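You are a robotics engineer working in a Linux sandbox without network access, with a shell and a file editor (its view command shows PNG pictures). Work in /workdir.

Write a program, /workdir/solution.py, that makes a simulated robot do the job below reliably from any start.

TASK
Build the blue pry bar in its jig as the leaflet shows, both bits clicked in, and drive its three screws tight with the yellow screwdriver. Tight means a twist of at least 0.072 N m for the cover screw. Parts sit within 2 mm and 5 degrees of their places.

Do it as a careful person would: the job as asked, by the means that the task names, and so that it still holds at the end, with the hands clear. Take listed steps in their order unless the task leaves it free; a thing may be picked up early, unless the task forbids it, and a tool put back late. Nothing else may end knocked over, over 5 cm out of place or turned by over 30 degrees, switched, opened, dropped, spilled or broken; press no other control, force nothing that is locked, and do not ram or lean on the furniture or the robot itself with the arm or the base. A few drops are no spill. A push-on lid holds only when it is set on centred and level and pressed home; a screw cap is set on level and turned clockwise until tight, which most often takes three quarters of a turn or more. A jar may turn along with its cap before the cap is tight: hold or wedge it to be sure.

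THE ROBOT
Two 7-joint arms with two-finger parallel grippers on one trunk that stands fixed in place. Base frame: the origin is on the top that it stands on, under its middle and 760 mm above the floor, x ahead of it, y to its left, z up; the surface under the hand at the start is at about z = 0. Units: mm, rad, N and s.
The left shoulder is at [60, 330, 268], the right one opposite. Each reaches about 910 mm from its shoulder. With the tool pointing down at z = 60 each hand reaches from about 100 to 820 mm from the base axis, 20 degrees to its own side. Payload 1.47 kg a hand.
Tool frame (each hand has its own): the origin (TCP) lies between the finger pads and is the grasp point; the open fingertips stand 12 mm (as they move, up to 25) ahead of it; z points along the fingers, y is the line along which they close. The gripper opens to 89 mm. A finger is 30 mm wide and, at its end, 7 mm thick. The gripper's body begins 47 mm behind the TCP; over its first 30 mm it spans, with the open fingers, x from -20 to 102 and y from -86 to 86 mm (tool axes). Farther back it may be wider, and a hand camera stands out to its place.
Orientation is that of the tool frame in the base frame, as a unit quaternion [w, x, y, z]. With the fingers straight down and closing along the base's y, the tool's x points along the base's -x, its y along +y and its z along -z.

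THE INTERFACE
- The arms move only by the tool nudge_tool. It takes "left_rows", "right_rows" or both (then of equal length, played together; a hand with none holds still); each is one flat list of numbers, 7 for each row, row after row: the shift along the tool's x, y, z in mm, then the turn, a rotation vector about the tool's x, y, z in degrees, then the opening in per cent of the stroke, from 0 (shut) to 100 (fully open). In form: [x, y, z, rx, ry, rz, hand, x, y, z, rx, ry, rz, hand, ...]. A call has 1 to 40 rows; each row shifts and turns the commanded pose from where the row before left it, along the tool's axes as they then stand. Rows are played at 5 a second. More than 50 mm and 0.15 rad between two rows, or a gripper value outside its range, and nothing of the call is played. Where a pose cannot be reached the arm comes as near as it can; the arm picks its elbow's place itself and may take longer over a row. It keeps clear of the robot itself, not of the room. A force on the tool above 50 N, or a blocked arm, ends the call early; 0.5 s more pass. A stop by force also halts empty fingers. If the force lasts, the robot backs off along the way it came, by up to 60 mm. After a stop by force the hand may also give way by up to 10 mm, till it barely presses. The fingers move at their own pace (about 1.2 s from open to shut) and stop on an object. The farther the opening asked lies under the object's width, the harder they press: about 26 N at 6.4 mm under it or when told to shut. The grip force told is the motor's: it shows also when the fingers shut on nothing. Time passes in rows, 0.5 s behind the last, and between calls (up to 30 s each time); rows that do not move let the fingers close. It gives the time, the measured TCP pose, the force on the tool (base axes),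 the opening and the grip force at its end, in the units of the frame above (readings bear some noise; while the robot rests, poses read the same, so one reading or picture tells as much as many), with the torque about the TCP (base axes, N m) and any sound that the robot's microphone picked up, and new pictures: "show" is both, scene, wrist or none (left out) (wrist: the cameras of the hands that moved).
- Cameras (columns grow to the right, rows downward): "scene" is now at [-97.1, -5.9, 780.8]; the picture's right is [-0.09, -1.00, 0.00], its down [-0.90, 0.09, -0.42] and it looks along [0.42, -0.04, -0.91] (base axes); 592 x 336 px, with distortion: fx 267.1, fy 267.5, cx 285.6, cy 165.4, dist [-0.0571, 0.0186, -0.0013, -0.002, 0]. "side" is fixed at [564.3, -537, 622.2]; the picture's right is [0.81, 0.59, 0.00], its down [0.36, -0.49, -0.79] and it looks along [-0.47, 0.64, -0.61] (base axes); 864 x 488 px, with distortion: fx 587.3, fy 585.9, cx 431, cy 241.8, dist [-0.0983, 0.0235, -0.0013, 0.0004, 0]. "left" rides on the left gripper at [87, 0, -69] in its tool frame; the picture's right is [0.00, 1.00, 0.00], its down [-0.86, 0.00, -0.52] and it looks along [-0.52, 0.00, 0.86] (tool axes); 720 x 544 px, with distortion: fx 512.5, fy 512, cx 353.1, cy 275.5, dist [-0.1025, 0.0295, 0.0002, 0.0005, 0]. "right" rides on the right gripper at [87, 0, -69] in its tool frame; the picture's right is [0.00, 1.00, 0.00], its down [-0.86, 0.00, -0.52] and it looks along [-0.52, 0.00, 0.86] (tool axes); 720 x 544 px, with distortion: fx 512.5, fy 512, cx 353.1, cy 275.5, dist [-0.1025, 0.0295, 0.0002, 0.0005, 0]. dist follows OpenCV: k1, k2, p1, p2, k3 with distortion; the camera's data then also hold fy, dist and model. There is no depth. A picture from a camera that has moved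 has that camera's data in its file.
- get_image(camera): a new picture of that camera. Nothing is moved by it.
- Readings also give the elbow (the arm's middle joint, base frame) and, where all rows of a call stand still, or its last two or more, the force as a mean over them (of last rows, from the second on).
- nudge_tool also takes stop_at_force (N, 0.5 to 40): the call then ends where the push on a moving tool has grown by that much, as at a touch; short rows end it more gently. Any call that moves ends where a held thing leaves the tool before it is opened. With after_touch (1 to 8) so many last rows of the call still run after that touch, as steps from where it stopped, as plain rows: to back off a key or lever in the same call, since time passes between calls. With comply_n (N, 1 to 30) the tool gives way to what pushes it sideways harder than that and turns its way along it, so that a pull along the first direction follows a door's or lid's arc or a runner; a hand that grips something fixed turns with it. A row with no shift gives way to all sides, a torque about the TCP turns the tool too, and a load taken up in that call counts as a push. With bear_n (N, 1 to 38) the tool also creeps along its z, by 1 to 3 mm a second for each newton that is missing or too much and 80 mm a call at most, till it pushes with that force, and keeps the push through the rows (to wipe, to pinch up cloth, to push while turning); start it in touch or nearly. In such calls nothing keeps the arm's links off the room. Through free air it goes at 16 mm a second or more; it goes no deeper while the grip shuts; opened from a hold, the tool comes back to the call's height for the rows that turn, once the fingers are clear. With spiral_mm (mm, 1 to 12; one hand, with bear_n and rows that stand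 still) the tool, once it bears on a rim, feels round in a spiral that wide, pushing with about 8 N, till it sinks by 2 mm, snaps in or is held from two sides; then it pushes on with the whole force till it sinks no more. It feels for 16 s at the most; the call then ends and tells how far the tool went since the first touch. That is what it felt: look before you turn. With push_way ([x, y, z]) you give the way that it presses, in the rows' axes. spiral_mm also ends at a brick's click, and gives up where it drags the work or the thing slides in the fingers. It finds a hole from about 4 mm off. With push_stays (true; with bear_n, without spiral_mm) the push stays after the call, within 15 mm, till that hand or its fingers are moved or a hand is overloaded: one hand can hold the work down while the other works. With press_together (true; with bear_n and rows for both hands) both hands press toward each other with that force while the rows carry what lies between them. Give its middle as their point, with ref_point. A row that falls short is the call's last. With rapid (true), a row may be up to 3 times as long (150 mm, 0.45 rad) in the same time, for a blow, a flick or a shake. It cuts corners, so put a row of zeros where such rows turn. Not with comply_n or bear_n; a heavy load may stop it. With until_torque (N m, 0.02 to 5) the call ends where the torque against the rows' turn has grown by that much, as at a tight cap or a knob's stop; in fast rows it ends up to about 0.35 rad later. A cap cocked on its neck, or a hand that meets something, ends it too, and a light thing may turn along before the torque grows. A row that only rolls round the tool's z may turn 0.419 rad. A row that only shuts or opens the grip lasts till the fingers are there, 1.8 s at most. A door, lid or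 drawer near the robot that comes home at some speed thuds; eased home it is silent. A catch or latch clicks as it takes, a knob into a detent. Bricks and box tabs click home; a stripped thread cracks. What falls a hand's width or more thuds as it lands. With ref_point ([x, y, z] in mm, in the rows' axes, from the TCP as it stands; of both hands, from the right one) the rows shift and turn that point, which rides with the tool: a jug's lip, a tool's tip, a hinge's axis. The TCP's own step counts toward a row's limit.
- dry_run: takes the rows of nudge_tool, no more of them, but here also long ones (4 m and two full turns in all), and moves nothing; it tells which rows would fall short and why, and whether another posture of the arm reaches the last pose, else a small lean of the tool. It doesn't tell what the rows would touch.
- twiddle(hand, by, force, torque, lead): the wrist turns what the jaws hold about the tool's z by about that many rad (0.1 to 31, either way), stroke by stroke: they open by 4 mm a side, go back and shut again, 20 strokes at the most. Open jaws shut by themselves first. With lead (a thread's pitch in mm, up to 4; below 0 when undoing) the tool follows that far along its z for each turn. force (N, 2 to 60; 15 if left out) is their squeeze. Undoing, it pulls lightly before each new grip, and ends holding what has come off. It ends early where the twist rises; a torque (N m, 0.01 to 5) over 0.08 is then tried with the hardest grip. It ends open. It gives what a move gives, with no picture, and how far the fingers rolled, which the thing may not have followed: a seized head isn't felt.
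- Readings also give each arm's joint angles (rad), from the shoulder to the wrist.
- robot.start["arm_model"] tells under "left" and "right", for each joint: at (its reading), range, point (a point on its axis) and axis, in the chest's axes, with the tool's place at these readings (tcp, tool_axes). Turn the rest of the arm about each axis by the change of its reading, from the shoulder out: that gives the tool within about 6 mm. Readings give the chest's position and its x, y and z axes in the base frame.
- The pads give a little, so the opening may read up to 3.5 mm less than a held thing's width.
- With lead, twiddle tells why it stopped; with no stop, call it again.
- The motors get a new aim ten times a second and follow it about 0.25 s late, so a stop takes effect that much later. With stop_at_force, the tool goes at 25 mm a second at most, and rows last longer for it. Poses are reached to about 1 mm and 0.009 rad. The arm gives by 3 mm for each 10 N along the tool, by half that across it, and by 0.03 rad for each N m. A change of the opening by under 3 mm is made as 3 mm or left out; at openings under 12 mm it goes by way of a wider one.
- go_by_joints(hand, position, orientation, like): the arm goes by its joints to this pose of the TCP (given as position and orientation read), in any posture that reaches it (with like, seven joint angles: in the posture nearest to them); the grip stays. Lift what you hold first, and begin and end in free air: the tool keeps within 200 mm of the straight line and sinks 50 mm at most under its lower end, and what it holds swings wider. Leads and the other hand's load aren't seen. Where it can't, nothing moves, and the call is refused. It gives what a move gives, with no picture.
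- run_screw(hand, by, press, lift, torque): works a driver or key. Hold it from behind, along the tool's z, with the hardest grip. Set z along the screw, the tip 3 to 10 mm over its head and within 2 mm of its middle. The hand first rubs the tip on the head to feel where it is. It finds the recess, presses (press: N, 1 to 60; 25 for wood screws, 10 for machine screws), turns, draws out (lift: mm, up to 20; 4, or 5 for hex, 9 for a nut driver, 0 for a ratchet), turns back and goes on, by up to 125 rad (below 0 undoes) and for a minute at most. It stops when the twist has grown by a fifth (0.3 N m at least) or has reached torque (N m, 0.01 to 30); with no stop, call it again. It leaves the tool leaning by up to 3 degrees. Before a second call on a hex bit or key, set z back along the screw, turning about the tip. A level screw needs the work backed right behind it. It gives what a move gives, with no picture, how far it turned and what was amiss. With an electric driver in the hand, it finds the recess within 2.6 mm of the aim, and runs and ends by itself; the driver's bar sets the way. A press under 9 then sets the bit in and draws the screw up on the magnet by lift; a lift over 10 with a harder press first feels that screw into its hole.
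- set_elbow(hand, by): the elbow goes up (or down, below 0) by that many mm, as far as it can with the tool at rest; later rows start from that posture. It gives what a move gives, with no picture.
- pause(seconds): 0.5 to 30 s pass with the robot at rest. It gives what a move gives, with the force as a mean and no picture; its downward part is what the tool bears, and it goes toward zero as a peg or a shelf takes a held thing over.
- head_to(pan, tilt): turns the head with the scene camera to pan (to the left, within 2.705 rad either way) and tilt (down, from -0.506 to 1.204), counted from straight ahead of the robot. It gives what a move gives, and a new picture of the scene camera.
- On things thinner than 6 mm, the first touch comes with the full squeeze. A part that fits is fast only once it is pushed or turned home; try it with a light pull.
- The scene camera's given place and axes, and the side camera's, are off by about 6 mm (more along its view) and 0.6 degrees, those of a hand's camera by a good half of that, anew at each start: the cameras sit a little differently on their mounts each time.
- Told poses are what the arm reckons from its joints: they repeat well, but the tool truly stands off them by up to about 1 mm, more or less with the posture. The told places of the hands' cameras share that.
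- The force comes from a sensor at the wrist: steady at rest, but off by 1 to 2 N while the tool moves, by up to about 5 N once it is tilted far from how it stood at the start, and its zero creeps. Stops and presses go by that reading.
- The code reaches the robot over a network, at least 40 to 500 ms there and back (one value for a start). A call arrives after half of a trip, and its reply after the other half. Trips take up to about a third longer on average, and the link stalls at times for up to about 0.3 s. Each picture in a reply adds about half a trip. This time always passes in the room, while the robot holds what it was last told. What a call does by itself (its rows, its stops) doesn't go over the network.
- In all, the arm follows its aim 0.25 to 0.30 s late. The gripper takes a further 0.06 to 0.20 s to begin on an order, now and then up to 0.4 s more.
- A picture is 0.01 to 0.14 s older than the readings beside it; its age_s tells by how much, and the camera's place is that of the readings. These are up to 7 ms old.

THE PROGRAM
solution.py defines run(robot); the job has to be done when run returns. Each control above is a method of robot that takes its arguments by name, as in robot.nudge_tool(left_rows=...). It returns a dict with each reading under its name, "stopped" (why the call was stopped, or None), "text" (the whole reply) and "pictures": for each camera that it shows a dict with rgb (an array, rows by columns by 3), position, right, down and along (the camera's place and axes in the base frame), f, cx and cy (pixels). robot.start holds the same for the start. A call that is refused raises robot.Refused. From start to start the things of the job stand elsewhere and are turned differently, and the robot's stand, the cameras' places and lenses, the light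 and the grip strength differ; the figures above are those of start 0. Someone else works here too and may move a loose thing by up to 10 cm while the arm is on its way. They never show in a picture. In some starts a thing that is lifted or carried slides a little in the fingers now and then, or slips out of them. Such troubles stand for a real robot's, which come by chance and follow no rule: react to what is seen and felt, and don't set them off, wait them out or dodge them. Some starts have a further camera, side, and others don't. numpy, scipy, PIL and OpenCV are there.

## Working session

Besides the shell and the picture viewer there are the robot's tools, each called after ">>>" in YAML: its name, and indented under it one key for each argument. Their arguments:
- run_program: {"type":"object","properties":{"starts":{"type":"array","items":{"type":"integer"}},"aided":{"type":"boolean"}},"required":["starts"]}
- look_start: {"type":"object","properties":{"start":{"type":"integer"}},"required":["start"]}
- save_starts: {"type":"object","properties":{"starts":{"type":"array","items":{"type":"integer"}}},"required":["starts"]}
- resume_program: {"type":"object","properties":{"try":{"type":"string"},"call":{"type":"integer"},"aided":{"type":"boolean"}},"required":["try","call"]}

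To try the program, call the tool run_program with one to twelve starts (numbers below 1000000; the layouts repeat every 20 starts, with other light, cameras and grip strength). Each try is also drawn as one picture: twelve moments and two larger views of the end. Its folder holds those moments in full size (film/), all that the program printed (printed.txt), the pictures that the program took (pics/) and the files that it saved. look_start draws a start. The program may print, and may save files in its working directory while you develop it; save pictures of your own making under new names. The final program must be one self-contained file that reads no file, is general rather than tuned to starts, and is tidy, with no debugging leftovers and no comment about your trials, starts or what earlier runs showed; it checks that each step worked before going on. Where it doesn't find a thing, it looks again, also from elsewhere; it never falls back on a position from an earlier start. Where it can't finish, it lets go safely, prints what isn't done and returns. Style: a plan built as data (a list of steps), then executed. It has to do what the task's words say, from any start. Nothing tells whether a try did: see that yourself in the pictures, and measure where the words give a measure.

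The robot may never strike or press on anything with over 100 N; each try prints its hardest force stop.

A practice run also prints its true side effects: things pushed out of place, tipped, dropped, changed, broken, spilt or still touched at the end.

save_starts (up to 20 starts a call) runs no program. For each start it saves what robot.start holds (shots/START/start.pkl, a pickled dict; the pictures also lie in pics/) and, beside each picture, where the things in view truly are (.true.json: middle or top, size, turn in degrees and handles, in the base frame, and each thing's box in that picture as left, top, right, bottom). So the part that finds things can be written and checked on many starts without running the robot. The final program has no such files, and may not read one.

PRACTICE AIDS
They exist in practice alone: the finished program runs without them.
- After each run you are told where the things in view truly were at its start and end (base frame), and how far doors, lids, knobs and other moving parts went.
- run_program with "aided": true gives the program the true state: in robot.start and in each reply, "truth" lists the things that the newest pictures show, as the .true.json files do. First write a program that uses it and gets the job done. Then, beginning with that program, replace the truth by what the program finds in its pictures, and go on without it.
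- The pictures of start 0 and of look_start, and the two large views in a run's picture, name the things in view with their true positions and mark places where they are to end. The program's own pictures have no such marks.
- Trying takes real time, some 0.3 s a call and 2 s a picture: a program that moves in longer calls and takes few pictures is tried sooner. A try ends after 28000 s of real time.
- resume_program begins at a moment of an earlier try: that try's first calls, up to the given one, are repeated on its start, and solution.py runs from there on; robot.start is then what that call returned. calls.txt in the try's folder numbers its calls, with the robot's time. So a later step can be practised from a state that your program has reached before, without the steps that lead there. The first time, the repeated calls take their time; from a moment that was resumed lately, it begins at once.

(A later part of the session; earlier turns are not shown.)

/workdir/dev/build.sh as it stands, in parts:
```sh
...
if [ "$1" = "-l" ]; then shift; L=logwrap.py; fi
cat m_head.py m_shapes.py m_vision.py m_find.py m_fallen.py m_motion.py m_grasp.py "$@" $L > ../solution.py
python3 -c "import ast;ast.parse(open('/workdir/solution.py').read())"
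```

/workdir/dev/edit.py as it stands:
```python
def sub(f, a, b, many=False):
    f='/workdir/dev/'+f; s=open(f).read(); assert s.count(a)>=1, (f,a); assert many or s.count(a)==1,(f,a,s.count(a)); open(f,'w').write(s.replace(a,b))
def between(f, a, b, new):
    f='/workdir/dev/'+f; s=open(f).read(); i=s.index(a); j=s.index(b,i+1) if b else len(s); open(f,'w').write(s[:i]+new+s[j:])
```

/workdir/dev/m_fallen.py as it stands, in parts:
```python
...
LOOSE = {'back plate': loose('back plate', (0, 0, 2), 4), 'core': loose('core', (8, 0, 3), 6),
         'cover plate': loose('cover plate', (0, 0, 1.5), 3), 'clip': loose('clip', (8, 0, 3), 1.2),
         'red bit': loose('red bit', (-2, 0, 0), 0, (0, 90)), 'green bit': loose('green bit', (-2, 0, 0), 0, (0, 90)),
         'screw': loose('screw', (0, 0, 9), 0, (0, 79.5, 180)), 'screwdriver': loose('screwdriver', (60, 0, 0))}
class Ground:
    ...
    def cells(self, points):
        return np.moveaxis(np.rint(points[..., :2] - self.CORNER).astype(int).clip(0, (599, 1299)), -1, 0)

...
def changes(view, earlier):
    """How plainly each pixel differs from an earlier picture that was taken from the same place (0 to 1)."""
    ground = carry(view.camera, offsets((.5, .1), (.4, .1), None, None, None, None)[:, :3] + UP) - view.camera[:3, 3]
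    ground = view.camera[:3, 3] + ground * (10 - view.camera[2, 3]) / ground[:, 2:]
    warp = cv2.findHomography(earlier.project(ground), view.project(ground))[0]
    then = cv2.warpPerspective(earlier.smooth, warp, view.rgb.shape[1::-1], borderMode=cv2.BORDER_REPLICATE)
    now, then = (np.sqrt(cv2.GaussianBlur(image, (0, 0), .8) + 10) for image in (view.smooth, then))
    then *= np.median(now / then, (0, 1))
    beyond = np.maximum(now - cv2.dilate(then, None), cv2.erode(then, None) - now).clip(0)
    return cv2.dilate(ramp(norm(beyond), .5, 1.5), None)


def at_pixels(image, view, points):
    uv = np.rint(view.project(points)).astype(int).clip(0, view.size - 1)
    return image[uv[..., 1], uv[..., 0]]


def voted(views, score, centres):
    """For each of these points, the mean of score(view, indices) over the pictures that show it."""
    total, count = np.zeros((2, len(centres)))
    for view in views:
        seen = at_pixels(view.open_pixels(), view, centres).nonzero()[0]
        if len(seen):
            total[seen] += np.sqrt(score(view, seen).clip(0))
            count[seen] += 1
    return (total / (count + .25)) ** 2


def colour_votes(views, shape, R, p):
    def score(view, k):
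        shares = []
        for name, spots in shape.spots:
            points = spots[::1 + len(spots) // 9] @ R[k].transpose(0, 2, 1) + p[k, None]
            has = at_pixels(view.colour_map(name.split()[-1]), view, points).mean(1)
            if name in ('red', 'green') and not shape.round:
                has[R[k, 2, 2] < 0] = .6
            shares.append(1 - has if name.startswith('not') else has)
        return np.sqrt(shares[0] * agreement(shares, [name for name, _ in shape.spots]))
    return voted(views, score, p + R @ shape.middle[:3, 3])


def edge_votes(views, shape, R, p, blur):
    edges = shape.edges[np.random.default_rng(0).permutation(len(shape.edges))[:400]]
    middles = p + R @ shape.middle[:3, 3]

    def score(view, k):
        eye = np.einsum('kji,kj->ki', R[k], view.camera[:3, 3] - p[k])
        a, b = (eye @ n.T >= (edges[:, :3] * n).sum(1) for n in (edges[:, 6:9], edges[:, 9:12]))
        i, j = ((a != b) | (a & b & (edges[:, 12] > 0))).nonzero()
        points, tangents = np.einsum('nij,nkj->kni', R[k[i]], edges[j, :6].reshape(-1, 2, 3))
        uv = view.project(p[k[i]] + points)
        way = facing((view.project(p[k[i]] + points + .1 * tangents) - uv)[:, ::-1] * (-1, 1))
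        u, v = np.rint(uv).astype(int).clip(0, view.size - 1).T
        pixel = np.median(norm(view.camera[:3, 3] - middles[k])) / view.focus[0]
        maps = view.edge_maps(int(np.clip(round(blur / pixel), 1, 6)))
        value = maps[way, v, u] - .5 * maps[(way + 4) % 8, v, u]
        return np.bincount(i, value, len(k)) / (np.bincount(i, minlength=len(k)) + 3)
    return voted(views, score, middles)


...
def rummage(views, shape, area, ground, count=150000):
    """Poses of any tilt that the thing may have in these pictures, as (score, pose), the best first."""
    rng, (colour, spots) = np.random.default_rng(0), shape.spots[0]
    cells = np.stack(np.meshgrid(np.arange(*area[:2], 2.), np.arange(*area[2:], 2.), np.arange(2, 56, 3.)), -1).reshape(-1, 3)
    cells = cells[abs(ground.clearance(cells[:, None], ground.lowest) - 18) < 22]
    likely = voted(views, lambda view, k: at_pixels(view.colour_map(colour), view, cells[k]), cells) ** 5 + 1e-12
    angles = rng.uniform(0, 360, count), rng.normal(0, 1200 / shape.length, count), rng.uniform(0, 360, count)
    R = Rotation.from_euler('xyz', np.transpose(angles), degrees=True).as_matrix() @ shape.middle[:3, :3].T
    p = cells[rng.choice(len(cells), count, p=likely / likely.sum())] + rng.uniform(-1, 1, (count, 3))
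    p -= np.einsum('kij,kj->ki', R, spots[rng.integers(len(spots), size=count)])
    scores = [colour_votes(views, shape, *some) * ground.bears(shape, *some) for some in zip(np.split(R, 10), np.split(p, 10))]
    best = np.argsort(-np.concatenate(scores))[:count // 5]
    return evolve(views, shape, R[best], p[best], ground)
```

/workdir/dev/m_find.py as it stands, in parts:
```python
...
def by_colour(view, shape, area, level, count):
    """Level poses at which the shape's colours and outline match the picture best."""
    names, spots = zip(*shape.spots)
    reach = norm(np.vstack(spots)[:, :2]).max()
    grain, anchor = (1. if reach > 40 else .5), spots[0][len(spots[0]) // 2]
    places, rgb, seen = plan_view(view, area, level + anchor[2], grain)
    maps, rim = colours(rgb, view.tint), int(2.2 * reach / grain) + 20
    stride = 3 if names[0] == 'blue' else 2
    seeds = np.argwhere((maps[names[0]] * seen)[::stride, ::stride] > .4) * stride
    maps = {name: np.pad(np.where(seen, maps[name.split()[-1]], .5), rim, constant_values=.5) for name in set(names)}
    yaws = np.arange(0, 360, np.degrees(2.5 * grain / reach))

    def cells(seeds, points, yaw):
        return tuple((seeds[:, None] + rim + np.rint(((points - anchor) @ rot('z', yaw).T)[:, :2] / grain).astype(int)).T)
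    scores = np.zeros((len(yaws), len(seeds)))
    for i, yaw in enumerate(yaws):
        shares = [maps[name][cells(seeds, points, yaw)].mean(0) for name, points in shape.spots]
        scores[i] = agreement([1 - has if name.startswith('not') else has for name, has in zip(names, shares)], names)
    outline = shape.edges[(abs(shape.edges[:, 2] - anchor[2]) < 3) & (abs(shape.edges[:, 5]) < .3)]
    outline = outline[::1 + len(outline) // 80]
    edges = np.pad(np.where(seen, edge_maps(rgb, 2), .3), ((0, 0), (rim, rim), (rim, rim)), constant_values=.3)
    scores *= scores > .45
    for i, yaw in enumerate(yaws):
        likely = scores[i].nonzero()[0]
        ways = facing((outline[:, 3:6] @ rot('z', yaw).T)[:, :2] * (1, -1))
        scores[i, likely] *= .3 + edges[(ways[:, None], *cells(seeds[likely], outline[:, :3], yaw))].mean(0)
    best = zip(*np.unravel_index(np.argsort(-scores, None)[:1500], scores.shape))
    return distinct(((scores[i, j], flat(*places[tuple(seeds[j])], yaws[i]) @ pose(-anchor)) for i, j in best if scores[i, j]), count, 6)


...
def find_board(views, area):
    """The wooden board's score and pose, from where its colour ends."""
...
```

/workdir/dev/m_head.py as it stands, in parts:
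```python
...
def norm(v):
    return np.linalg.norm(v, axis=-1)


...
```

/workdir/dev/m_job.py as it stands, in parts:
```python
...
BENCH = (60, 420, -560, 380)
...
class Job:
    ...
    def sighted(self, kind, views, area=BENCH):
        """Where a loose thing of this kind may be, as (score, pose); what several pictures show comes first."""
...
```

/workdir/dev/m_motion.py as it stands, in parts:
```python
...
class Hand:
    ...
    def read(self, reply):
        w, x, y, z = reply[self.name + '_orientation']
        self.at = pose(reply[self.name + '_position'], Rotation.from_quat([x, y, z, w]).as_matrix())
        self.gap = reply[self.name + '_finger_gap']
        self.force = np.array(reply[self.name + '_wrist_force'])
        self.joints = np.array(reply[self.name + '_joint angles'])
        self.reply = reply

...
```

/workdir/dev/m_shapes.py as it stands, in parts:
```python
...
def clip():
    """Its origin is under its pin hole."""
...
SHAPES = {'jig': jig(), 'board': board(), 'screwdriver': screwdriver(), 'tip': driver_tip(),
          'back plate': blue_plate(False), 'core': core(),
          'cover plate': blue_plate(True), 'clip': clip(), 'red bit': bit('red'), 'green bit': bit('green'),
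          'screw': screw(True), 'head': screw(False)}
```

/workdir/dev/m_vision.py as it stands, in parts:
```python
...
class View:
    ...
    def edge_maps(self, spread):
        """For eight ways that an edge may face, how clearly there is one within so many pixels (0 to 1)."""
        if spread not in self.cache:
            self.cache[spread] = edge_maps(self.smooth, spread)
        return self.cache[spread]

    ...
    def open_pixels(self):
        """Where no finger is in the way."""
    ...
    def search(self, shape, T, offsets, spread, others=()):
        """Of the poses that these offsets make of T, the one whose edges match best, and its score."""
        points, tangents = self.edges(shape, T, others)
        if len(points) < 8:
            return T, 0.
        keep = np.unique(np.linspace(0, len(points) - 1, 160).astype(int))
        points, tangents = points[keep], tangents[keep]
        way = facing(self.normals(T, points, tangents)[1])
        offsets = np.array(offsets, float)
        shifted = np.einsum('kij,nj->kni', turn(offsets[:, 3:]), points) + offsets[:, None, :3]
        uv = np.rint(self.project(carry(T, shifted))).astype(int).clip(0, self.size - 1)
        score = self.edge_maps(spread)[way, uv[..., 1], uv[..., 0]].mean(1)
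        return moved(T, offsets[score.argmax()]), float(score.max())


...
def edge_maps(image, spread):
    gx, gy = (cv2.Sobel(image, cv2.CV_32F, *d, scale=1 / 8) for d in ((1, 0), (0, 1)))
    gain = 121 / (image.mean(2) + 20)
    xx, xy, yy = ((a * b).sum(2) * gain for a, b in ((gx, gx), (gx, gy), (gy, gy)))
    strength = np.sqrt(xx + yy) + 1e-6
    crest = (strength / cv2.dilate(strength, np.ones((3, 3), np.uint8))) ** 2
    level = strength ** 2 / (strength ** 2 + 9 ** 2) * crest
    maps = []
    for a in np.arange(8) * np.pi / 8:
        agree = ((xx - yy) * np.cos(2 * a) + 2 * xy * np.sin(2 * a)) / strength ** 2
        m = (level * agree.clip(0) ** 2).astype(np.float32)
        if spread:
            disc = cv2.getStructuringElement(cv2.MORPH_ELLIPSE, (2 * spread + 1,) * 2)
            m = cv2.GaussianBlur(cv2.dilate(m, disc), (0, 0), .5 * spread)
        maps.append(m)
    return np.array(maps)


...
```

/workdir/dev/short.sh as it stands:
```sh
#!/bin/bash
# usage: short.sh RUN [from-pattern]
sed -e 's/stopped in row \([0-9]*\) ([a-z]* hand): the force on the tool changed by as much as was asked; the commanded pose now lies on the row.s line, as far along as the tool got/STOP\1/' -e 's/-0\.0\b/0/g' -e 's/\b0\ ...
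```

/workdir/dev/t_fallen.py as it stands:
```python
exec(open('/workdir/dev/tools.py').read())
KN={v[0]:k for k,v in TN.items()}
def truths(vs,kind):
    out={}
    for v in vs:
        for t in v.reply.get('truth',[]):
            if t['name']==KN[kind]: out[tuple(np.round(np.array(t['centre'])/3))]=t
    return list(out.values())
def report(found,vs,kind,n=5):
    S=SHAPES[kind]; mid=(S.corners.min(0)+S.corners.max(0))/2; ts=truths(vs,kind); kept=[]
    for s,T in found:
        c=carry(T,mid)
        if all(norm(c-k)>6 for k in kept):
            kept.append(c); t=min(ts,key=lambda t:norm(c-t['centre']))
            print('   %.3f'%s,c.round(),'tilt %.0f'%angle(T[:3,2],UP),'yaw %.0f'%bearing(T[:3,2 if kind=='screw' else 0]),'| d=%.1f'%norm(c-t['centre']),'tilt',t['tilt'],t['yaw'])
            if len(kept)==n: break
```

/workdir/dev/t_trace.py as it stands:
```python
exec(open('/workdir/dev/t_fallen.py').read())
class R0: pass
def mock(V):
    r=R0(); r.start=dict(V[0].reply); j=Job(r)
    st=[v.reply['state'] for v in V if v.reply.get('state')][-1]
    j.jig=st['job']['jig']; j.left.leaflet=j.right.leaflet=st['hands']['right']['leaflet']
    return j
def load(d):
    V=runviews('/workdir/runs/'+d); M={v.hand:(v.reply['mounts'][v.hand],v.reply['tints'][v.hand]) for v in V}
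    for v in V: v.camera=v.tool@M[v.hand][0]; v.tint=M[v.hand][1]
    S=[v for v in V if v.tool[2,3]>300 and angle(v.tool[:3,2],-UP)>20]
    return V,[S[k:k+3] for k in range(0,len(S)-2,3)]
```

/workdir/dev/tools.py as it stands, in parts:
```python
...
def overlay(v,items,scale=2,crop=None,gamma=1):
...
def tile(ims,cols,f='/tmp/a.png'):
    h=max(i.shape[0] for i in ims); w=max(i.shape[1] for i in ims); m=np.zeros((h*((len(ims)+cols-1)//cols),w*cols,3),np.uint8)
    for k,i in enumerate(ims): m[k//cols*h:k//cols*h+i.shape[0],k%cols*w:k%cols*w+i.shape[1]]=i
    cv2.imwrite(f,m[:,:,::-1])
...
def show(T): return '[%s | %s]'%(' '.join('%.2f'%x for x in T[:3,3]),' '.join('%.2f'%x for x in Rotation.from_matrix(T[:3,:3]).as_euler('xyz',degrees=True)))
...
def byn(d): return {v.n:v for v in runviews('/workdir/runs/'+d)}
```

```bash
cd /workdir; python3 - <<'E'
exec(open('dev/edit.py').read())
between('m_fallen.py','def voted(','def colour_votes','''def voted(views, score, centres, batch=1000):
    """For each of these points, the mean of score(view, indices) over the pictures that show it."""
    total, count = np.zeros((2, len(centres)))
    for view in views:
        for first in range(0, len(centres), batch):
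            seen = first + at_pixels(view.open_pixels(), view, centres[first:first + batch]).nonzero()[0]
            if len(seen):
                total[seen] += np.sqrt(score(view, seen).clip(0))
                count[seen] += 1
    return (total / (count + .25)) ** 2


''')
sub('m_fallen.py','''view, cells[k]), cells) ** 5''','''view, cells[k]), cells, 20000) ** 5''')
sub('m_fallen.py','''    return voted(views, score, p + R @ shape.middle[:3, 3])


def edge_votes''','''    return voted(views, score, p + R @ shape.middle[:3, 3], 5000)


def edge_votes''')
sub('m_fallen.py','''        value = maps[way, v, u] - .5 * maps[(way + 4) % 8, v, u]
''','''        value = maps[way, v, u] / 255 - maps[(way + 4) % 8, v, u] / 510
''')
sub('m_fallen.py','''        pixel = np.median(norm(view.camera[:3, 3] - middles[k])) / view.focus[0]
''','''        pixel = norm(view.camera[:3, 3] - middle) / view.focus[0]
''')
sub('m_fallen.py','''    middles = p + R @ shape.middle[:3, 3]

''','''    middles = p + R @ shape.middle[:3, 3]
    middle = np.median(middles, 0)

''')
sub('m_vision.py','(0 to 1)."""\n        if spread not in','(0 to 255)."""\n        if spread not in')
sub('m_vision.py','''uv[..., 1], uv[..., 0]].mean(1)
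        return moved''','''uv[..., 1], uv[..., 0]].mean(1) / 255
        return moved''')
sub('m_vision.py','''        maps.append(m)
''','''        maps.append(np.uint8(255 * m))
''')
sub('m_find.py','np.where(seen, edge_maps(rgb, 2), .3)','np.where(seen, edge_maps(rgb, 2) / np.float32(255), .3)')
E
cat > /tmp/m.py <<'E'
exec(open('/workdir/dev/t_trace.py').read())
import tracemalloc,resource
V,S=load('032_start120'); j=mock(V); j.hand=j.right
vs=[v for v in V if v.n in (31,32,33)]; del V,S
print('rss',resource.getrusage(0).ru_maxrss//1000)
tracemalloc.start()
def peak(n,f):
    tracemalloc.reset_peak(); t=time.time(); r=f(); print(n,'%.1fs'%(time.time()-t),[x>>20 for x in tracemalloc.get_traced_memory()]); return r
j.board=peak('board',lambda:find_board(vs,BENCH)[1])
peak('plate',lambda:j.sighted('back plate',vs))
peak('jig',lambda:j.sighted('jig',vs))
peak('bit',lambda:j.sighted('red bit',vs))
peak('screw',lambda:j.sighted('screw',vs))
g=peak('ground',j.ground)
f=peak('rummage',lambda:rummage(vs,LOOSE['back plate'],(60,370,-560,380),g)); print(f[0][0],show(f[0][1]))
print('rss',resource.getrusage(0).ru_maxrss//1000)
E
OMP_NUM_THREADS=1 python3 /tmp/m.py
```

```text
rss 182
board 0.4s [3, 55]
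plate 6.2s [15, 73]
jig 2.7s [18, 84]
bit 7.7s [18, 182]
screw 2.2s [18, 261]
ground 0.1s [26, 35]
rummage 14.9s [80, 200]
0.45148315643691245 [232.92 74.28 19.29 | -126.86 -0.82 149.93]
rss 396
```

```bash
cd /workdir; dev/short.sh 032_start123 "== step 14" 200 | head -90
```

```text
#171 == step 14 ('rear screw',) cpu 186
#171 screw survey 1.24 [193.3 80.9 9.0|0 0 0] 0.97 [195.9 109.8 9.0|0 0 0] 0.93 [194.1 30.8 0|0 0 0] 0.42 [256.9 -171.9 0|0 0 0]
#171   hand right 0.00 33.30
#172   first 1.00 [189.1 80.3 0|0 0 0] 1.00 [193.5 33.4 0|0 0 0]
#173   second 0.75 [193.2 83.4 10.8|0 0 0]
#173   rests [192.9 83.4 10.1|0 0 0]
#176   gripped 0.15 8.90 [0.5, 0.2, 0.5] [192.5 83.4 45.9|179.8 -0.2 0.2]
#179   held 0.59 [-0.2 0 0|0 0 0] 8.90
#179   jig 0.67 [194.6 -145.0 -1.1|0 0 -86.6]
#180   hover off [0.6 0.6 -0.5|-0.1 0.1 -0.1]
#181   short 5.40 [0.2, 0.6, 0.7] STOP8 [-0.3 0.3 -6.4|-0.1 0.1 -0.1]
#182   held 0.59 [3.0 0.1 0|0.1 0 0] 8.90
#182   jig 0.63 [194.9 -145.3 -1.0|0 0 -86.6]
#183   hover off [-0.1 0.1 -0.5|0.1 0 0.1]
#184   short 12.02 [0.8, 0.7, 0.6] STOP2 [0.2 0.3 -13.0|0 0.1 -0.1]
#185   held 0.54 [-0.1 0 0|0 0 0] 8.90
#185   jig 0.66 [194.7 -145.2 -1.2|0 0 -86.6]
#186   hover off [-0.1 -0.6 -0.7|0.1 0 0]
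#187   short 12.16 [0.2, 0.3, 1.0] STOP2 [0.3 -0.2 -13.2|-0.1 0 -0.1]
#188   held 0.57 [-0.1 0 0|0 0 0] 8.90
#188   jig 0.66 [194.8 -145.2 -1.3|0.1 0 -86.6]
#189   hover off [-0.7 -0.2 -0.9|0.1 -0.2 0]
#190   short 12.42 [0.4, 0.6, 0.7] STOP2 [-0.6 -0.1 -13.4|-0.1 0.1 0]
#191   held 0.57 [-0.1 0 0|0 0 0] 8.90
#191   jig 0.64 [194.6 -145.2 -1.0|0 0 -86.6]
#192   hover off [-0.3 0.1 -0.6|0 -0.1 0]
#193   short 12.11 [0.4, 0.3, 1.0] STOP2 [0.2 0.6 -13.1|-0.1 0 0]
#194   held 0.58 [0 0 0|0 0 0] 8.90
#194   jig 0.66 [194.6 -145.2 -1.2|0 0 -86.6]
#195   hover off [-0.6 0.1 -0.7|0 -0.1 -0.1]
#196   short 12.13 [0.4, 0.4, 1.1] STOP3 [-0.1 0.3 -13.1|-0.1 0 -0.1]
#197   held 0.60 [0 0 0|0 0 0] 8.90
#197   jig 0.56 [194.8 -145.4 -1.3|0 0 -86.6]
#198   hover off [0.2 0.1 -0.2|-0.1 0 0]
#199   short 8.42 [0.4, 0.8, 1.0] STOP5 [-0.2 -0.1 -9.4|-0.1 0 0]
#200   held 0.61 [0.1 0 0|0 0 0] 8.90
#200   jig 0.66 [194.6 -145.1 -0.7|0 0 -86.6]
#201   hover off [0 -0.2 -0.3|0 0 0]
#202   short 11.77 [0.4, 0.6, 0.5] STOP2 [0.1 -0.2 -12.8|0 0 -0.1]
#202 TROUBLE the rear screw does not go into its seat
#212 jig 1.29 [194.8 -148.1 0.6|-0.9 -0.6 -86.5] 0.87 [194.8 -148.2 0.4|-0.9 -0.6 -86.5]
#212 screw survey 1.54 [194.5 29.2 0|0 0 0] 1.10 [190.3 85.6 9.0|0 0 0] 0.85 [195.8 108.7 9.0|0 0 0] 0.47 [61.6 258.1 0|0 0 0]
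#212   hand right 0.00 33.90
#213   first 1.00 [193.5 33.5 0|0 0 0] 0.43 [243.2 24.5 0|0 0 0]
#214   second 0.60 [193.3 33.1 -0.6|0 0 0]
#214   rests [193.6 33.2 0|0 0 0]
#217   gripped 0.83 8.90 [0.6, 0.4, 0.3] [194.1 33.8 36.2|180.0 -0.2 0.2]
#220   held 0.59 [-0.2 0 0|0 0.1 0] 8.90
#220   jig 0.67 [194.8 -145.5 -0.4|0 0 -86.7]
#221   hover off [-0.3 -0.1 -0.3|0 -0.2 -0.1]
#222   short -0.56 [0.1, 0.4, 0.3] STOP11 [0 -0.1 -0.4|0 -0.2 -0.1]
#226   jig 0.69 [195.4 -145.5 -0.5|-0.1 0 -86.4]
#226   placed 0.78 1.00 [0.4 -0.3 1.0|0 0 0] [-0.3 0.3 1.0|0 0 -1.1]
#226 == step 15 ('middle screw',) cpu 199
#226 screw survey 1.10 [190.3 85.6 9.0|0 0 0] 0.85 [195.8 108.7 9.0|0 0 0] 0.47 [61.6 258.1 0|0 0 0] 0.42 [161.1 5.1 9.0|0 0 0]
#226   hand right 0.00 59.31
#227   first 1.00 [191.1 109.7 0|0 0 0] 0.75 [181.5 77.6 0|0 0 0]
#228   second 0.31 [187.9 82.5 16.7|0 0 -180.0]
#228 TROUBLE the middle screw is not where it was
#235 jig 1.46 [194.8 -148.5 0.3|-1.6 -0.6 -86.3] 0.82 [194.8 -148.6 0.2|-1.6 -0.6 -86.3]
#235 screw survey 1.12 [188.1 80.6 9.0|0 0 0] 0.95 [195.3 108.6 9.0|0 0 0] 0.35 [159.9 -490.8 0|0 0 0] 0.32 [372.7 88.9 0|0 0 0]
#235   hand right -180.00 43.20
#236   first 0.90 [198.8 107.8 0|0 0 0] 0.71 [198.2 73.5 0|0 0 0]
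#237   second 0.76 [194.8 110.7 10.5|0 0 0]
#237   rests [195.0 110.7 10.0|0 0 0]
#239 TROUBLE a finger met something at the middle screw
#246 jig 1.58 [193.8 -148.4 0.2|-1.8 -0.6 -86.3] 0.86 [193.8 -148.4 0.2|-1.8 -0.6 -86.3]
#248   jig 0.58 [195.2 -146.0 -0.2|-0.2 0 -86.4]
#248   placed 0.28 0.10 [-0.1 -0.4 1.7|0 0 0] [-0.3 -0.4 1.7|0 0 -0.3]
#253 screw rummaged 0.49 [201.0 32.7 14.9|-178.7 0 -45.2] 0.48 [201.1 33.0 15.1|-178.9 0.1 -132.4] 0.45 [201.3 32.8 16.5|-178.7 -0.2 -132.1] 0.42 [201.3 33.0 16.5|-178.7 -1.7 -118.1]
#253   grip 2040 right 17.50 [198.0 35.9 36.0|180.0 -40.0 -45.6] 4.92 12 3.19 False
#256   close 0.51 [201.3 34.8 17.0|178.7 -0.4 -154.6] 0.48 [201.1 34.6 17.1|-179.6 1.4 -92.0] 0.48 [201.2 34.5 17.2|179.1 -1.5 131.3]
#256   grip 2293 right 19.98 [199.5 42.5 36.8|180.0 15.0 102.6] 4.82 12 1.16 False
#259   close 0.55 [200.2 34.6 16.1|-179.6 0.9 133.4] 0.55 [200.2 34.8 15.8|-179.1 2.1 131.3] 0.54 [200.4 34.6 15.5|179.2 0.9 60.1]
#259   grip 2201 right 16.03 [199.4 30.2 38.8|180.0 -40.0 79.0] 4.80 12 2.09 False
#262   gripped 0.96 4.10 [0.6, 0.5, 0.5] [198.7 29.4 39.3|179.9 -39.9 79.2]
#263 meeting right 42.40 [269.9 -16.4 213.7|-180.0 -69.6 90.0]
#269 TROUBLE the left hand stopped short: stopped in row 2 (left hand): the arm was blocked; the commanded pose is now the measured one
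#271 TROUBLE the right hand stopped short: stopped in row 9 (left hand): the arm was blocked (hand on something outside); the commanded pose is now the measured one
#273 TROUBLE the right hand stopped short: stopped in row 3 (left hand): the arm was blocked (hand on the other arm); the commanded pose is now the measured one
#275 TROUBLE the right hand stopped short: stopped in row 3 (left hand): the arm was blocked (hand on something outside); the commanded pose is now the measured one
#277 TROUBLE the right hand stopped short: stopped in row 3 (left hand): the arm was blocked (hand on the other arm); the commanded pose is now the measured one
#279 TROUBLE the right hand stopped short: stopped in row 3 (left hand): the force on the tool passed its limit at 50 N (the readings are from after the stop) (hand on the other arm); the commanded po
#279 == step 16 recover cpu 242
#281 TROUBLE the right hand stopped short: stopped in row 3 (left hand): the arm was blocked (hand on the other arm); the commanded pose is now the measured one
#283 TROUBLE the right hand stopped short: stopped in row 3 (left hand): the arm was blocked (hand on the other arm); the commanded pose is now the measured one
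#285 TROUBLE the right hand stopped short: stopped in row 3 (left hand): the arm was blocked (hand on the other arm); the commanded pose is now the measured one
#287 TROUBLE the right hand stopped short: stopped in row 3 (left hand): the arm was blocked (hand on the other arm); the commanded pose is now the measured one
#289 TROUBLE the right hand stopped short: stopped in row 4 (right hand): the force on the tool passed its limit at 50 N (the readings are from after the stop); the commanded pose is now the measured 
#291 TROUBLE the right hand stopped short: stopped in row 3 (left hand): the arm was blocked (hand on the other arm); the commanded pose is now the measured one
```

```bash
cd /workdir; dev/short.sh 032_start124 "== step 15" 190 | head -62; grep -A4 "^#73 \|^#315 \|^#318 " runs/032_start124/replies.txt | cut -c1-420
```

```text
#256 == step 15 ('middle screw',) cpu 214
#261 screw survey 1.50 [177.3 -119.0 0|0 0 0] 1.37 [144.0 -69.7 9.0|0 0 0] 0.37 [308.6 142.2 9.0|0 0 0] 0.35 [308.6 -243.7 9.0|0 0 0]
#261 shift [8.0, 0, 0]
#261 slide left [0 0 24.5|180.0 0 0] 38.79
#262   jig 0.60 [225.9 -252.5 0.3|0.1 0.1 -91.6]
#267   slid 7.67 [-7.5, -0.6, -3.0] 65.90 None
#271   jig 0.61 [226.2 -252.1 0.1|0.1 0.1 -91.7]
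#271   hand left 0.00 51.52
#272   first 1.00 [175.7 -119.7 0|0 0 0]
#273   second 0.76 [175.5 -119.0 -0.5|0 0 0]
#273   rests [175.8 -119.1 0|0 0 0]
#276   gripped 0.93 8.80 [0.5, 0, 0] [175.3 -119.2 36.6|180.0 0.1 0]
#278 DROP middle screw [226.9, -226.9, 93.7]
#278 TROUBLE slip
#286 jig 1.10 [227.1 -253.1 -0.2|0.1 -0.1 -91.6] 0.85 [227.1 -253.1 -0.2|0.2 -0.1 -91.6]
#288   jig 0.61 [226.2 -251.4 -0.6|0.2 0 -91.6]
#288   placed 0.79 1.00 [0.6 0 -0.2|0 0 0] [0.7 0 -0.2|0 0 -0.4]
#288 == step 16 ('front screw',) cpu 222
#288 screw survey 1.45 [144.2 -69.5 9.0|0 0 0] 0.38 [308.8 -238.3 9.0|0 0 0] 0.37 [308.8 143.5 9.0|0 0 0] 0.37 [310.4 -267.6 0|0 0 0]
#288 shift [4.0, 4.0, 0]
#288 slide left [0 0 24.5|180.0 0 0] 39.40
#289   jig 0.63 [226.1 -252.4 0.4|0.1 0.1 -91.5]
#294   slid 4.53 [-1.4, -6.2, -4.8] 65.90 None
#298   jig 0.62 [226.1 -249.6 0.3|0.1 0.1 -91.7]
#298   hand left -90.00 -0.14
#299   first 1.00 [140.0 -64.8 0|0 0 0] 0.27 [201.1 -109.5 0|0 0 0]
#300   second 0.51 [143.2 -69.3 11.8|0 0 90.0]
#300   rests [143.3 -68.0 10.0|0 0 90.0]
#306   gripped -0.67 9.20 [0.4, -0.1, 0] [142.9 -68.2 45.7|179.9 0.1 -90.0]
#309   held 0.66 [-0.7 0 0|0 0 0] 9.20
#309   jig 0.69 [226.2 -249.4 0.4|0 0 -91.7]
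#310   hover off [0.1 -0.6 -0.2|0.1 -0.1 0.1]
#311   short -0.73 [0.4, -0.2, 0] None [-0.2 0 0.2|0.1 -0.1 -0.1]
#315 TROUBLE the left hand stopped short: out of reach
#318 TROUBLE the left hand stopped short: out of reach
#320 TROUBLE the left hand stopped short: out of reach
#322 TROUBLE the left hand stopped short: out of reach
#324 TROUBLE the left hand stopped short: out of reach
#326 TROUBLE the left hand stopped short: out of reach
#328 TROUBLE the left hand stopped short: out of reach
#330 TROUBLE the left hand stopped short: out of reach
#330 == step 17 recover cpu 227
#332 TROUBLE the left hand stopped short: out of reach
#334 TROUBLE the left hand stopped short: out of reach
#336 TROUBLE the left hand stopped short: out of reach
#338 TROUBLE the left hand stopped short: out of reach
#340 TROUBLE the left hand stopped short: out of reach
#342 TROUBLE the left hand stopped short: out of reach
#344 TROUBLE the left hand stopped short: out of reach
#346 TROUBLE the left hand stopped short: out of reach
#346 == step 18 clear_hands cpu 227
#73 nudge_tool {'left_rows': '13 rows, last [0.0, 0.0, 0.0, 0.0, 0.0, 0.0, 0.0]'}
time_s: 258.0
left_position: [223.4, -95.9, 80.9]
left_orientation: [-0.002, 0.708, -0.706, -0.002]
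left_wrist_force: [-0.3, 0.1, -0.5]
--
#315 nudge_tool {'left_rows': '2 rows, last [0.0, 0.0, 0.0, 0.0, 0.0, 0.0, 100.0]', 'show': 'wrist'}
time_s: 1039.9
left_position: [244.3, -332.3, 95.2]
left_orientation: [0.001, 0.72, 0.694, -0.001]
left_wrist_force: [-0.1, -0.6, -0.6]
--
#318 nudge_tool {'left_rows': '3 rows, last [0.0, 0.0, 0.0, 0.0, 0.0, 0.0, 100.0]'}
time_s: 1044.6
left_position: [244.4, -332.0, 166.1]
left_orientation: [0.001, 0.719, 0.695, -0.001]
left_wrist_force: [0.2, 0.2, -0.3]
```

```bash
cd /workdir; dev/short.sh 032_start125 "#134 DROP" 190 | head -32; dev/short.sh 032_start130 "#191 DROP" 150 | head -8;  dev/short.sh 032_start128 "#38 DROP" 150 | head -8; dev/short.sh 032_start127 "== step 9" 150 | head -24;
```

```text
#134 DROP clip [209.0, 51.5, 85.2]
#134 TROUBLE slip
#142 jig 1.33 [210.3 -195.6 -0.2|-0.9 0.7 -83.4] 0.90 [210.3 -195.6 -0.1|-1.0 0.7 -83.4]
#144   jig 0.68 [210.1 -196.3 -0.2|-0.1 0.1 -83.3]
#144   placed 0.20 0.15 [0.3 0.1 -0.9|0 -0.1 -0.8] [0.3 -0.2 -0.9|0 -0.1 -0.8]
#144 clip rummaged 0.65 [201.0 74.4 8.5|-0.4 2.0 -96.5] 0.62 [201.0 74.3 7.2|-0.8 0.9 -96.4] 0.57 [201.0 74.1 11.7|179.6 1.6 -96.8] 0.56 [201.2 73.9 10.7|170.5 -4.6 -95.8]
#144   grip 198 left 11.50 [199.1 57.8 34.2|180.0 -20.0 83.5] 11.84 12 3.52 False
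#147   close 0.48 [200.2 72.7 7.8|4.0 0.9 -96.1] 0.43 [200.4 72.6 7.6|9.4 2.7 -95.7] 0.36 [198.5 58.8 12.6|175.0 -2.5 84.3]
#147   grip 100 left 9.50 [198.0 53.8 23.7|180.0 -40.0 83.9] 12.17 12 5.41 False
#149 TROUBLE a finger met something at the clip
#156 jig 1.26 [210.5 -195.1 -0.6|-1.0 0.8 -83.5] 0.84 [210.5 -195.1 -0.6|-1.1 0.8 -83.5]
#158   jig 0.66 [209.8 -196.1 -0.5|0 0.1 -83.3]
#158   placed 0.21 0.15 [0.2 0.2 -1.0|0.1 -0.1 -1.0] [0.2 -0.2 -1.0|0.1 -0.1 -1.0]
#158 clip rummaged 0.62 [201.4 74.3 9.1|4.5 1.7 -96.1] 0.60 [201.1 74.1 7.0|0.3 0.4 -96.5] 0.55 [201.4 73.9 11.4|166.0 -7.9 -95.5] 0.55 [201.0 73.9 10.7|-179.0 -3.8 -97.4]
#158   grip 126 left 9.97 [200.2 65.6 33.8|-180.0 -20.0 -96.1] 12.22 12 2.51 False
#161   close 0.39 [199.9 73.7 7.6|-1.8 0.1 -96.3] 0.38 [200.0 73.7 7.4|3.1 0.8 -96.2] 0.31 [198.5 59.8 13.9|179.3 -0.1 84.0]
#161   grip 164 left 12.00 [198.4 59.0 35.4|180.0 15.0 -96.3] 11.97 12 2.57 False
#163 TROUBLE a finger met something at the clip
#170 jig 1.25 [210.7 -194.8 -0.7|-1.0 0.8 -83.7] 0.83 [210.7 -194.8 -0.7|-1.0 0.8 -83.7]
#172   jig 0.65 [210.2 -196.3 -0.2|-0.1 0.1 -83.1]
#172   placed 0.20 0.15 [0.2 0.2 -1.1|0.1 0 -0.8] [0.2 -0.2 -1.1|0.1 0 -0.8]
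#172 clip rummaged 0.59 [201.2 73.8 7.1|-3.2 -2.8 -96.1] 0.59 [201.2 73.9 6.4|-1.6 0.8 -96.4] 0.55 [201.6 73.3 12.8|176.3 -2.9 -96.9] 0.54 [201.7 73.4 10.5|167.4 -5.8 -95.6]
#172   grip 132 left 10.74 [200.2 62.6 33.5|180.0 -20.0 83.9] 12.11 12 2.57 False
#175   close 0.50 [200.4 72.5 7.6|0.2 0.5 -96.6] 0.48 [200.4 72.5 7.7|0 0.3 -96.7] 0.34 [198.7 58.9 11.9|174.0 -5.8 84.4]
#175   grip 164 left 11.50 [198.5 56.2 33.8|-180.0 -20.0 83.4] 11.82 12 4.37 False
#177 TROUBLE a finger met something at the clip
#184 jig 1.12 [210.7 -195.7 -0.2|-1.1 0.6 -83.4] 0.90 [210.7 -195.7 -0.2|-1.1 0.6 -83.4]
#186   jig 0.66 [210.0 -196.2 -0.2|0 0.1 -83.3]
#186   placed 0.20 0.15 [0.4 0.2 -0.9|0 -0.1 -0.9] [0.4 -0.1 -0.9|0 -0.1 -0.8]
#186 clip rummaged 0.68 [201.1 74.3 7.2|-0.4 0.3 -96.1] 0.62 [201.0 73.9 7.2|-4.2 -4.0 -96.5] 0.60 [201.2 74.1 10.4|179.1 -9.0 -96.2] 0.58 [201.0 73.8 5.6|-1.9 -4.6 -96.2]
#186   grip 164 right 11.50 [199.4 58.0 33.1|180.0 -20.0 83.9] 11.84 12 4.45 False
#195   close 0.41 [200.3 71.3 7.2|3.2 1.6 -96.0] 0.40 [200.4 71.5 7.6|5.8 0.3 -95.7] 0.40 [200.3 71.3 7.3|3.9 0.3 -96.1]
#191 DROP cover plate [224.3, -288.2, 85.2]
#191 TROUBLE slip
#199 jig 0.38 [222.6 -275.0 0.6|0.3 0 92.0] 0.15 [222.6 -275.3 -0.2|0.5 -0.3 92.1]
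#199 TROUBLE the jig is not in sight
#205 jig 0.24 [215.6 -291.2 -7.4|0 -0.1 -125.4] 0.17 [222.7 -275.8 1.3|0.7 0.5 92.1]
#205 TROUBLE the jig is not in sight
#211 jig 0.25 [222.8 -274.3 2.6|0.2 0.1 92.0] 0.20 [225.1 -277.2 -7.0|0.4 0 114.9]
#211 TROUBLE the jig is not in sight
#38 DROP core [215.5, -171.8, 79.0]
#38 TROUBLE slip
#46 jig 0.43 [218.1 -179.5 -3.3|-0.2 0.1 -65.0] 0.38 [280.9 -159.0 -5.7|-0.1 -0.6 -65.1]
#46 TROUBLE the jig is not in sight
#52 jig 0.51 [218.1 -176.9 0.3|0 0.1 -65.1] 0.41 [218.1 -176.9 0.3|0 0.1 -65.1]
#54   jig 0.77 [217.9 -176.9 0|0.1 0 -65.1]
#54   placed 0.33 0.21 [0.3 0.5 1.8|-0.1 0.3 -0.4] [0.4 0.5 1.8|-0.1 0.3 -0.2]
#67 == step 9 ('green bit',) cpu 42
#67 green bit survey 1.06 [200.2 151.8 6.0|0 -0.1 88.4] 0.88 [200.0 151.5 5.8|0 -0.1 -78.9] 0.45 [251.3 -489.8 17.9|0 0 11.0] 0.32 [294.9 130.7 6.0|0 
#67   hand right 88.36 15.23
#68   first 0.74 [199.6 149.0 18.4|0.1 -0.1 87.3] 0.29 [195.7 142.5 6.3|0 0 -93.7]
#69   second 0.76 [199.5 149.0 18.5|0.1 -0.1 88.1]
#69   rests [199.6 149.3 19.2|0.1 -0.1 88.2]
#72   gripped 0.35 7.10 [-0.4, -0.4, -0.1] [200.3 146.2 40.8|-179.9 -0.1 88.1]
#75   held 0.46 [-2.5 0 0|0 0 0] 6.30
#75   jig 0.80 [206.3 -149.7 0|-0.1 -0.1 -100.1]
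#76   hover off [-0.1 -0.1 -0.1|0.1 -0.1 0.2]
#77   short -0.10 [0.5, -0.1, 0.1] None [0.1 0 -0.2|0.1 -0.1 0.2]
#81   jig 0.75 [206.3 -149.9 -0.6|-0.1 -0.2 -100.1]
#81   placed 0.31 0.58 [-0.1 0 4.0|-0.1 0 -1.1] [-1.1 0.4 4.0|-0.1 0 -0.8]
#81 TROUBLE the green bit is not in its seat
#88 jig 1.33 [207.2 -149.1 -0.8|-0.8 -0.2 -100.3] 0.91 [207.2 -149.2 -1.0|-0.8 -0.2 -100.3]
#91   jig 0.69 [206.6 -148.4 -0.3|-0.2 0 -99.9]
#91   placed 0.57 1.00 [0.9 -0.1 2.2|0 0.1 0.4] [-0.1 0.2 2.2|0 0.1 0.6]
#91 == step 10 ('green bit',) cpu 61
#92   jig 0.65 [206.7 -148.7 0.4|-0.1 -0.1 -99.9]
#92   offset 2.18
#95   regrip 6.30 [-0.8 -0.2 0.1|-0.2 -0.1 0]
#103   shifted -2.18 6.30 [-2.7, 0, 0.2]
#106   jig 0.62 [206.9 -148.8 0.3|-0.1 -0.1 -99.8]
#106   offset -0.47
```

```bash
cd /workdir; awk '/^#315 /,/^#316 /' runs/032_start124/replies.txt | tail -5 | cut -c1-400;  awk '/^#318 /,/^#319 /' runs/032_start124/replies.txt | tail -4 | cut -c1-400; awk '/^#73 /,/^#74 /' runs/032_start124/replies.txt | tail -4 | cut -c1-400; awk '/^#149 /,/^#150 /' runs/032_start125/replies.txt | egrep "left_pos|left_wrist_f|stop" | cut -c1-200;  awk '/^#163 /,/^#164 /' runs/032_start125/replies.txt | egrep "left_pos|left_wrist_f|stop" | cut -c1-200; awk '/^#177 /,/^#178 /' runs/032_start125/replies.txt | egrep "left_pos|left_wrist_f|stop" | cut -c1-200
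cat > /tmp/v.py <<'E'
exec(open('/workdir/dev/tools.py').read())
V=byn('032_start125'); ims=[]
st=V[158].reply['state']['job']
for n in (147,175):
    b=V[n].reply['state']['job']['board']
    ims.append(overlay(V[n],[(SHAPES['board'],b)],1))
    print([ (t['name'],t['centre'],t['yaw']) for t in V[n].reply['truth'] if 'board' in t['name'] or 'clip' in t['name']], show(b))
del V
V=byn('032_start130'); ims.append(V[198].rgb); del V
V=byn('032_start121'); ims.append(V[50].rgb); print(V[50].reply['state']['hands']['right']['leaflet'])
tile(ims,2)
E
OMP_NUM_THREADS=1 timeout 100 python3 /tmp/v.py
```

```text
left joints allow a turn about the tool's z of: [6.109, 0.0]
chest position: [-0.0, 0.2, 267.9]
chest axes: [[1.0, 0.0, 0.0], [0.0, 1.0, 0.0], [0.0, 0.0, 1.0]]
head pan, tilt: [-0.195, 1.197]
#316 nudge_tool {'left_rows': '2 rows, last [0.0, 0.0, 0.0, 0.0, 0.0, 0.0, 100.0]'}
chest position: [-0.0, 0.2, 267.9]
chest axes: [[1.0, 0.0, 0.0], [0.0, 1.0, 0.0], [0.0, 0.0, 1.0]]
head pan, tilt: [-0.195, 1.197]
#319 nudge_tool {'left_rows': '2 rows, last [0.0, 0.0, 0.0, 0.0, 0.0, 0.0, 100.0]'}
chest axes: [[1.0, 0.0001, 0.0], [-0.0001, 1.0, 0.0], [0.0, 0.0, 1.0]]
head pan, tilt: [-0.195, 1.197]
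stopped in row 6 (left hand): the held thing left the tool; the commanded pose is now the measured one
#74 nudge_tool {'left_rows': '2 rows, last [0.0, 0.0, 0.0, 0.0, 0.0, 0.0, 0.0]'}
#149 nudge_tool {'left_rows': '20 rows, last [0.0, 0.0, 0.0, -0.0, -0.0, 0.0, 27.2]', 'stop_at_force': 4}
left_position: [198.8, 43.3, 44.2]
left_wrist_force: [0.4, 0.3, 3.9]
stopped in row 4 (left hand): the force on the tool changed by as much as was asked; the commanded pose now lies on the row's line, as far along as the tool got
#163 nudge_tool {'left_rows': '15 rows, last [0.0, 0.0, 0.0, -0.0, -0.0, 0.0, 27.0]', 'stop_at_force': 4}
left_position: [198.4, 56.9, 43.9]
left_wrist_force: [0.6, 0.2, 0.2]
stopped in row 10 (left hand): the force on the tool changed by as much as was asked; the commanded pose now lies on the row's line, as far along as the tool got
#177 nudge_tool {'left_rows': '15 rows, last [0.0, 0.0, 0.0, 0.0, -0.0, -0.0, 26.8]', 'stop_at_force': 4}
left_position: [198.1, 52.4, 44.4]
left_wrist_force: [0.7, -0.4, 0.0]
stopped in row 7 (left hand): the force on the tool changed by as much as was asked; the commanded pose now lies on the row's line, as far along as the tool got
[('pocket clip', [200.0, 64.0, 11.0], -96.0), ('parts board', [275.0, 65.0, 11.0], -90.0)] [275.38 66.62 -1.29 | -0.17 0.41 -90.02]
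[('pocket clip', [200.0, 64.0, 11.0], -96.0), ('parts board', [275.0, 65.0, 11.0], -90.0)] [275.93 66.16 -0.86 | -0.01 0.31 -89.98]
386.0
```

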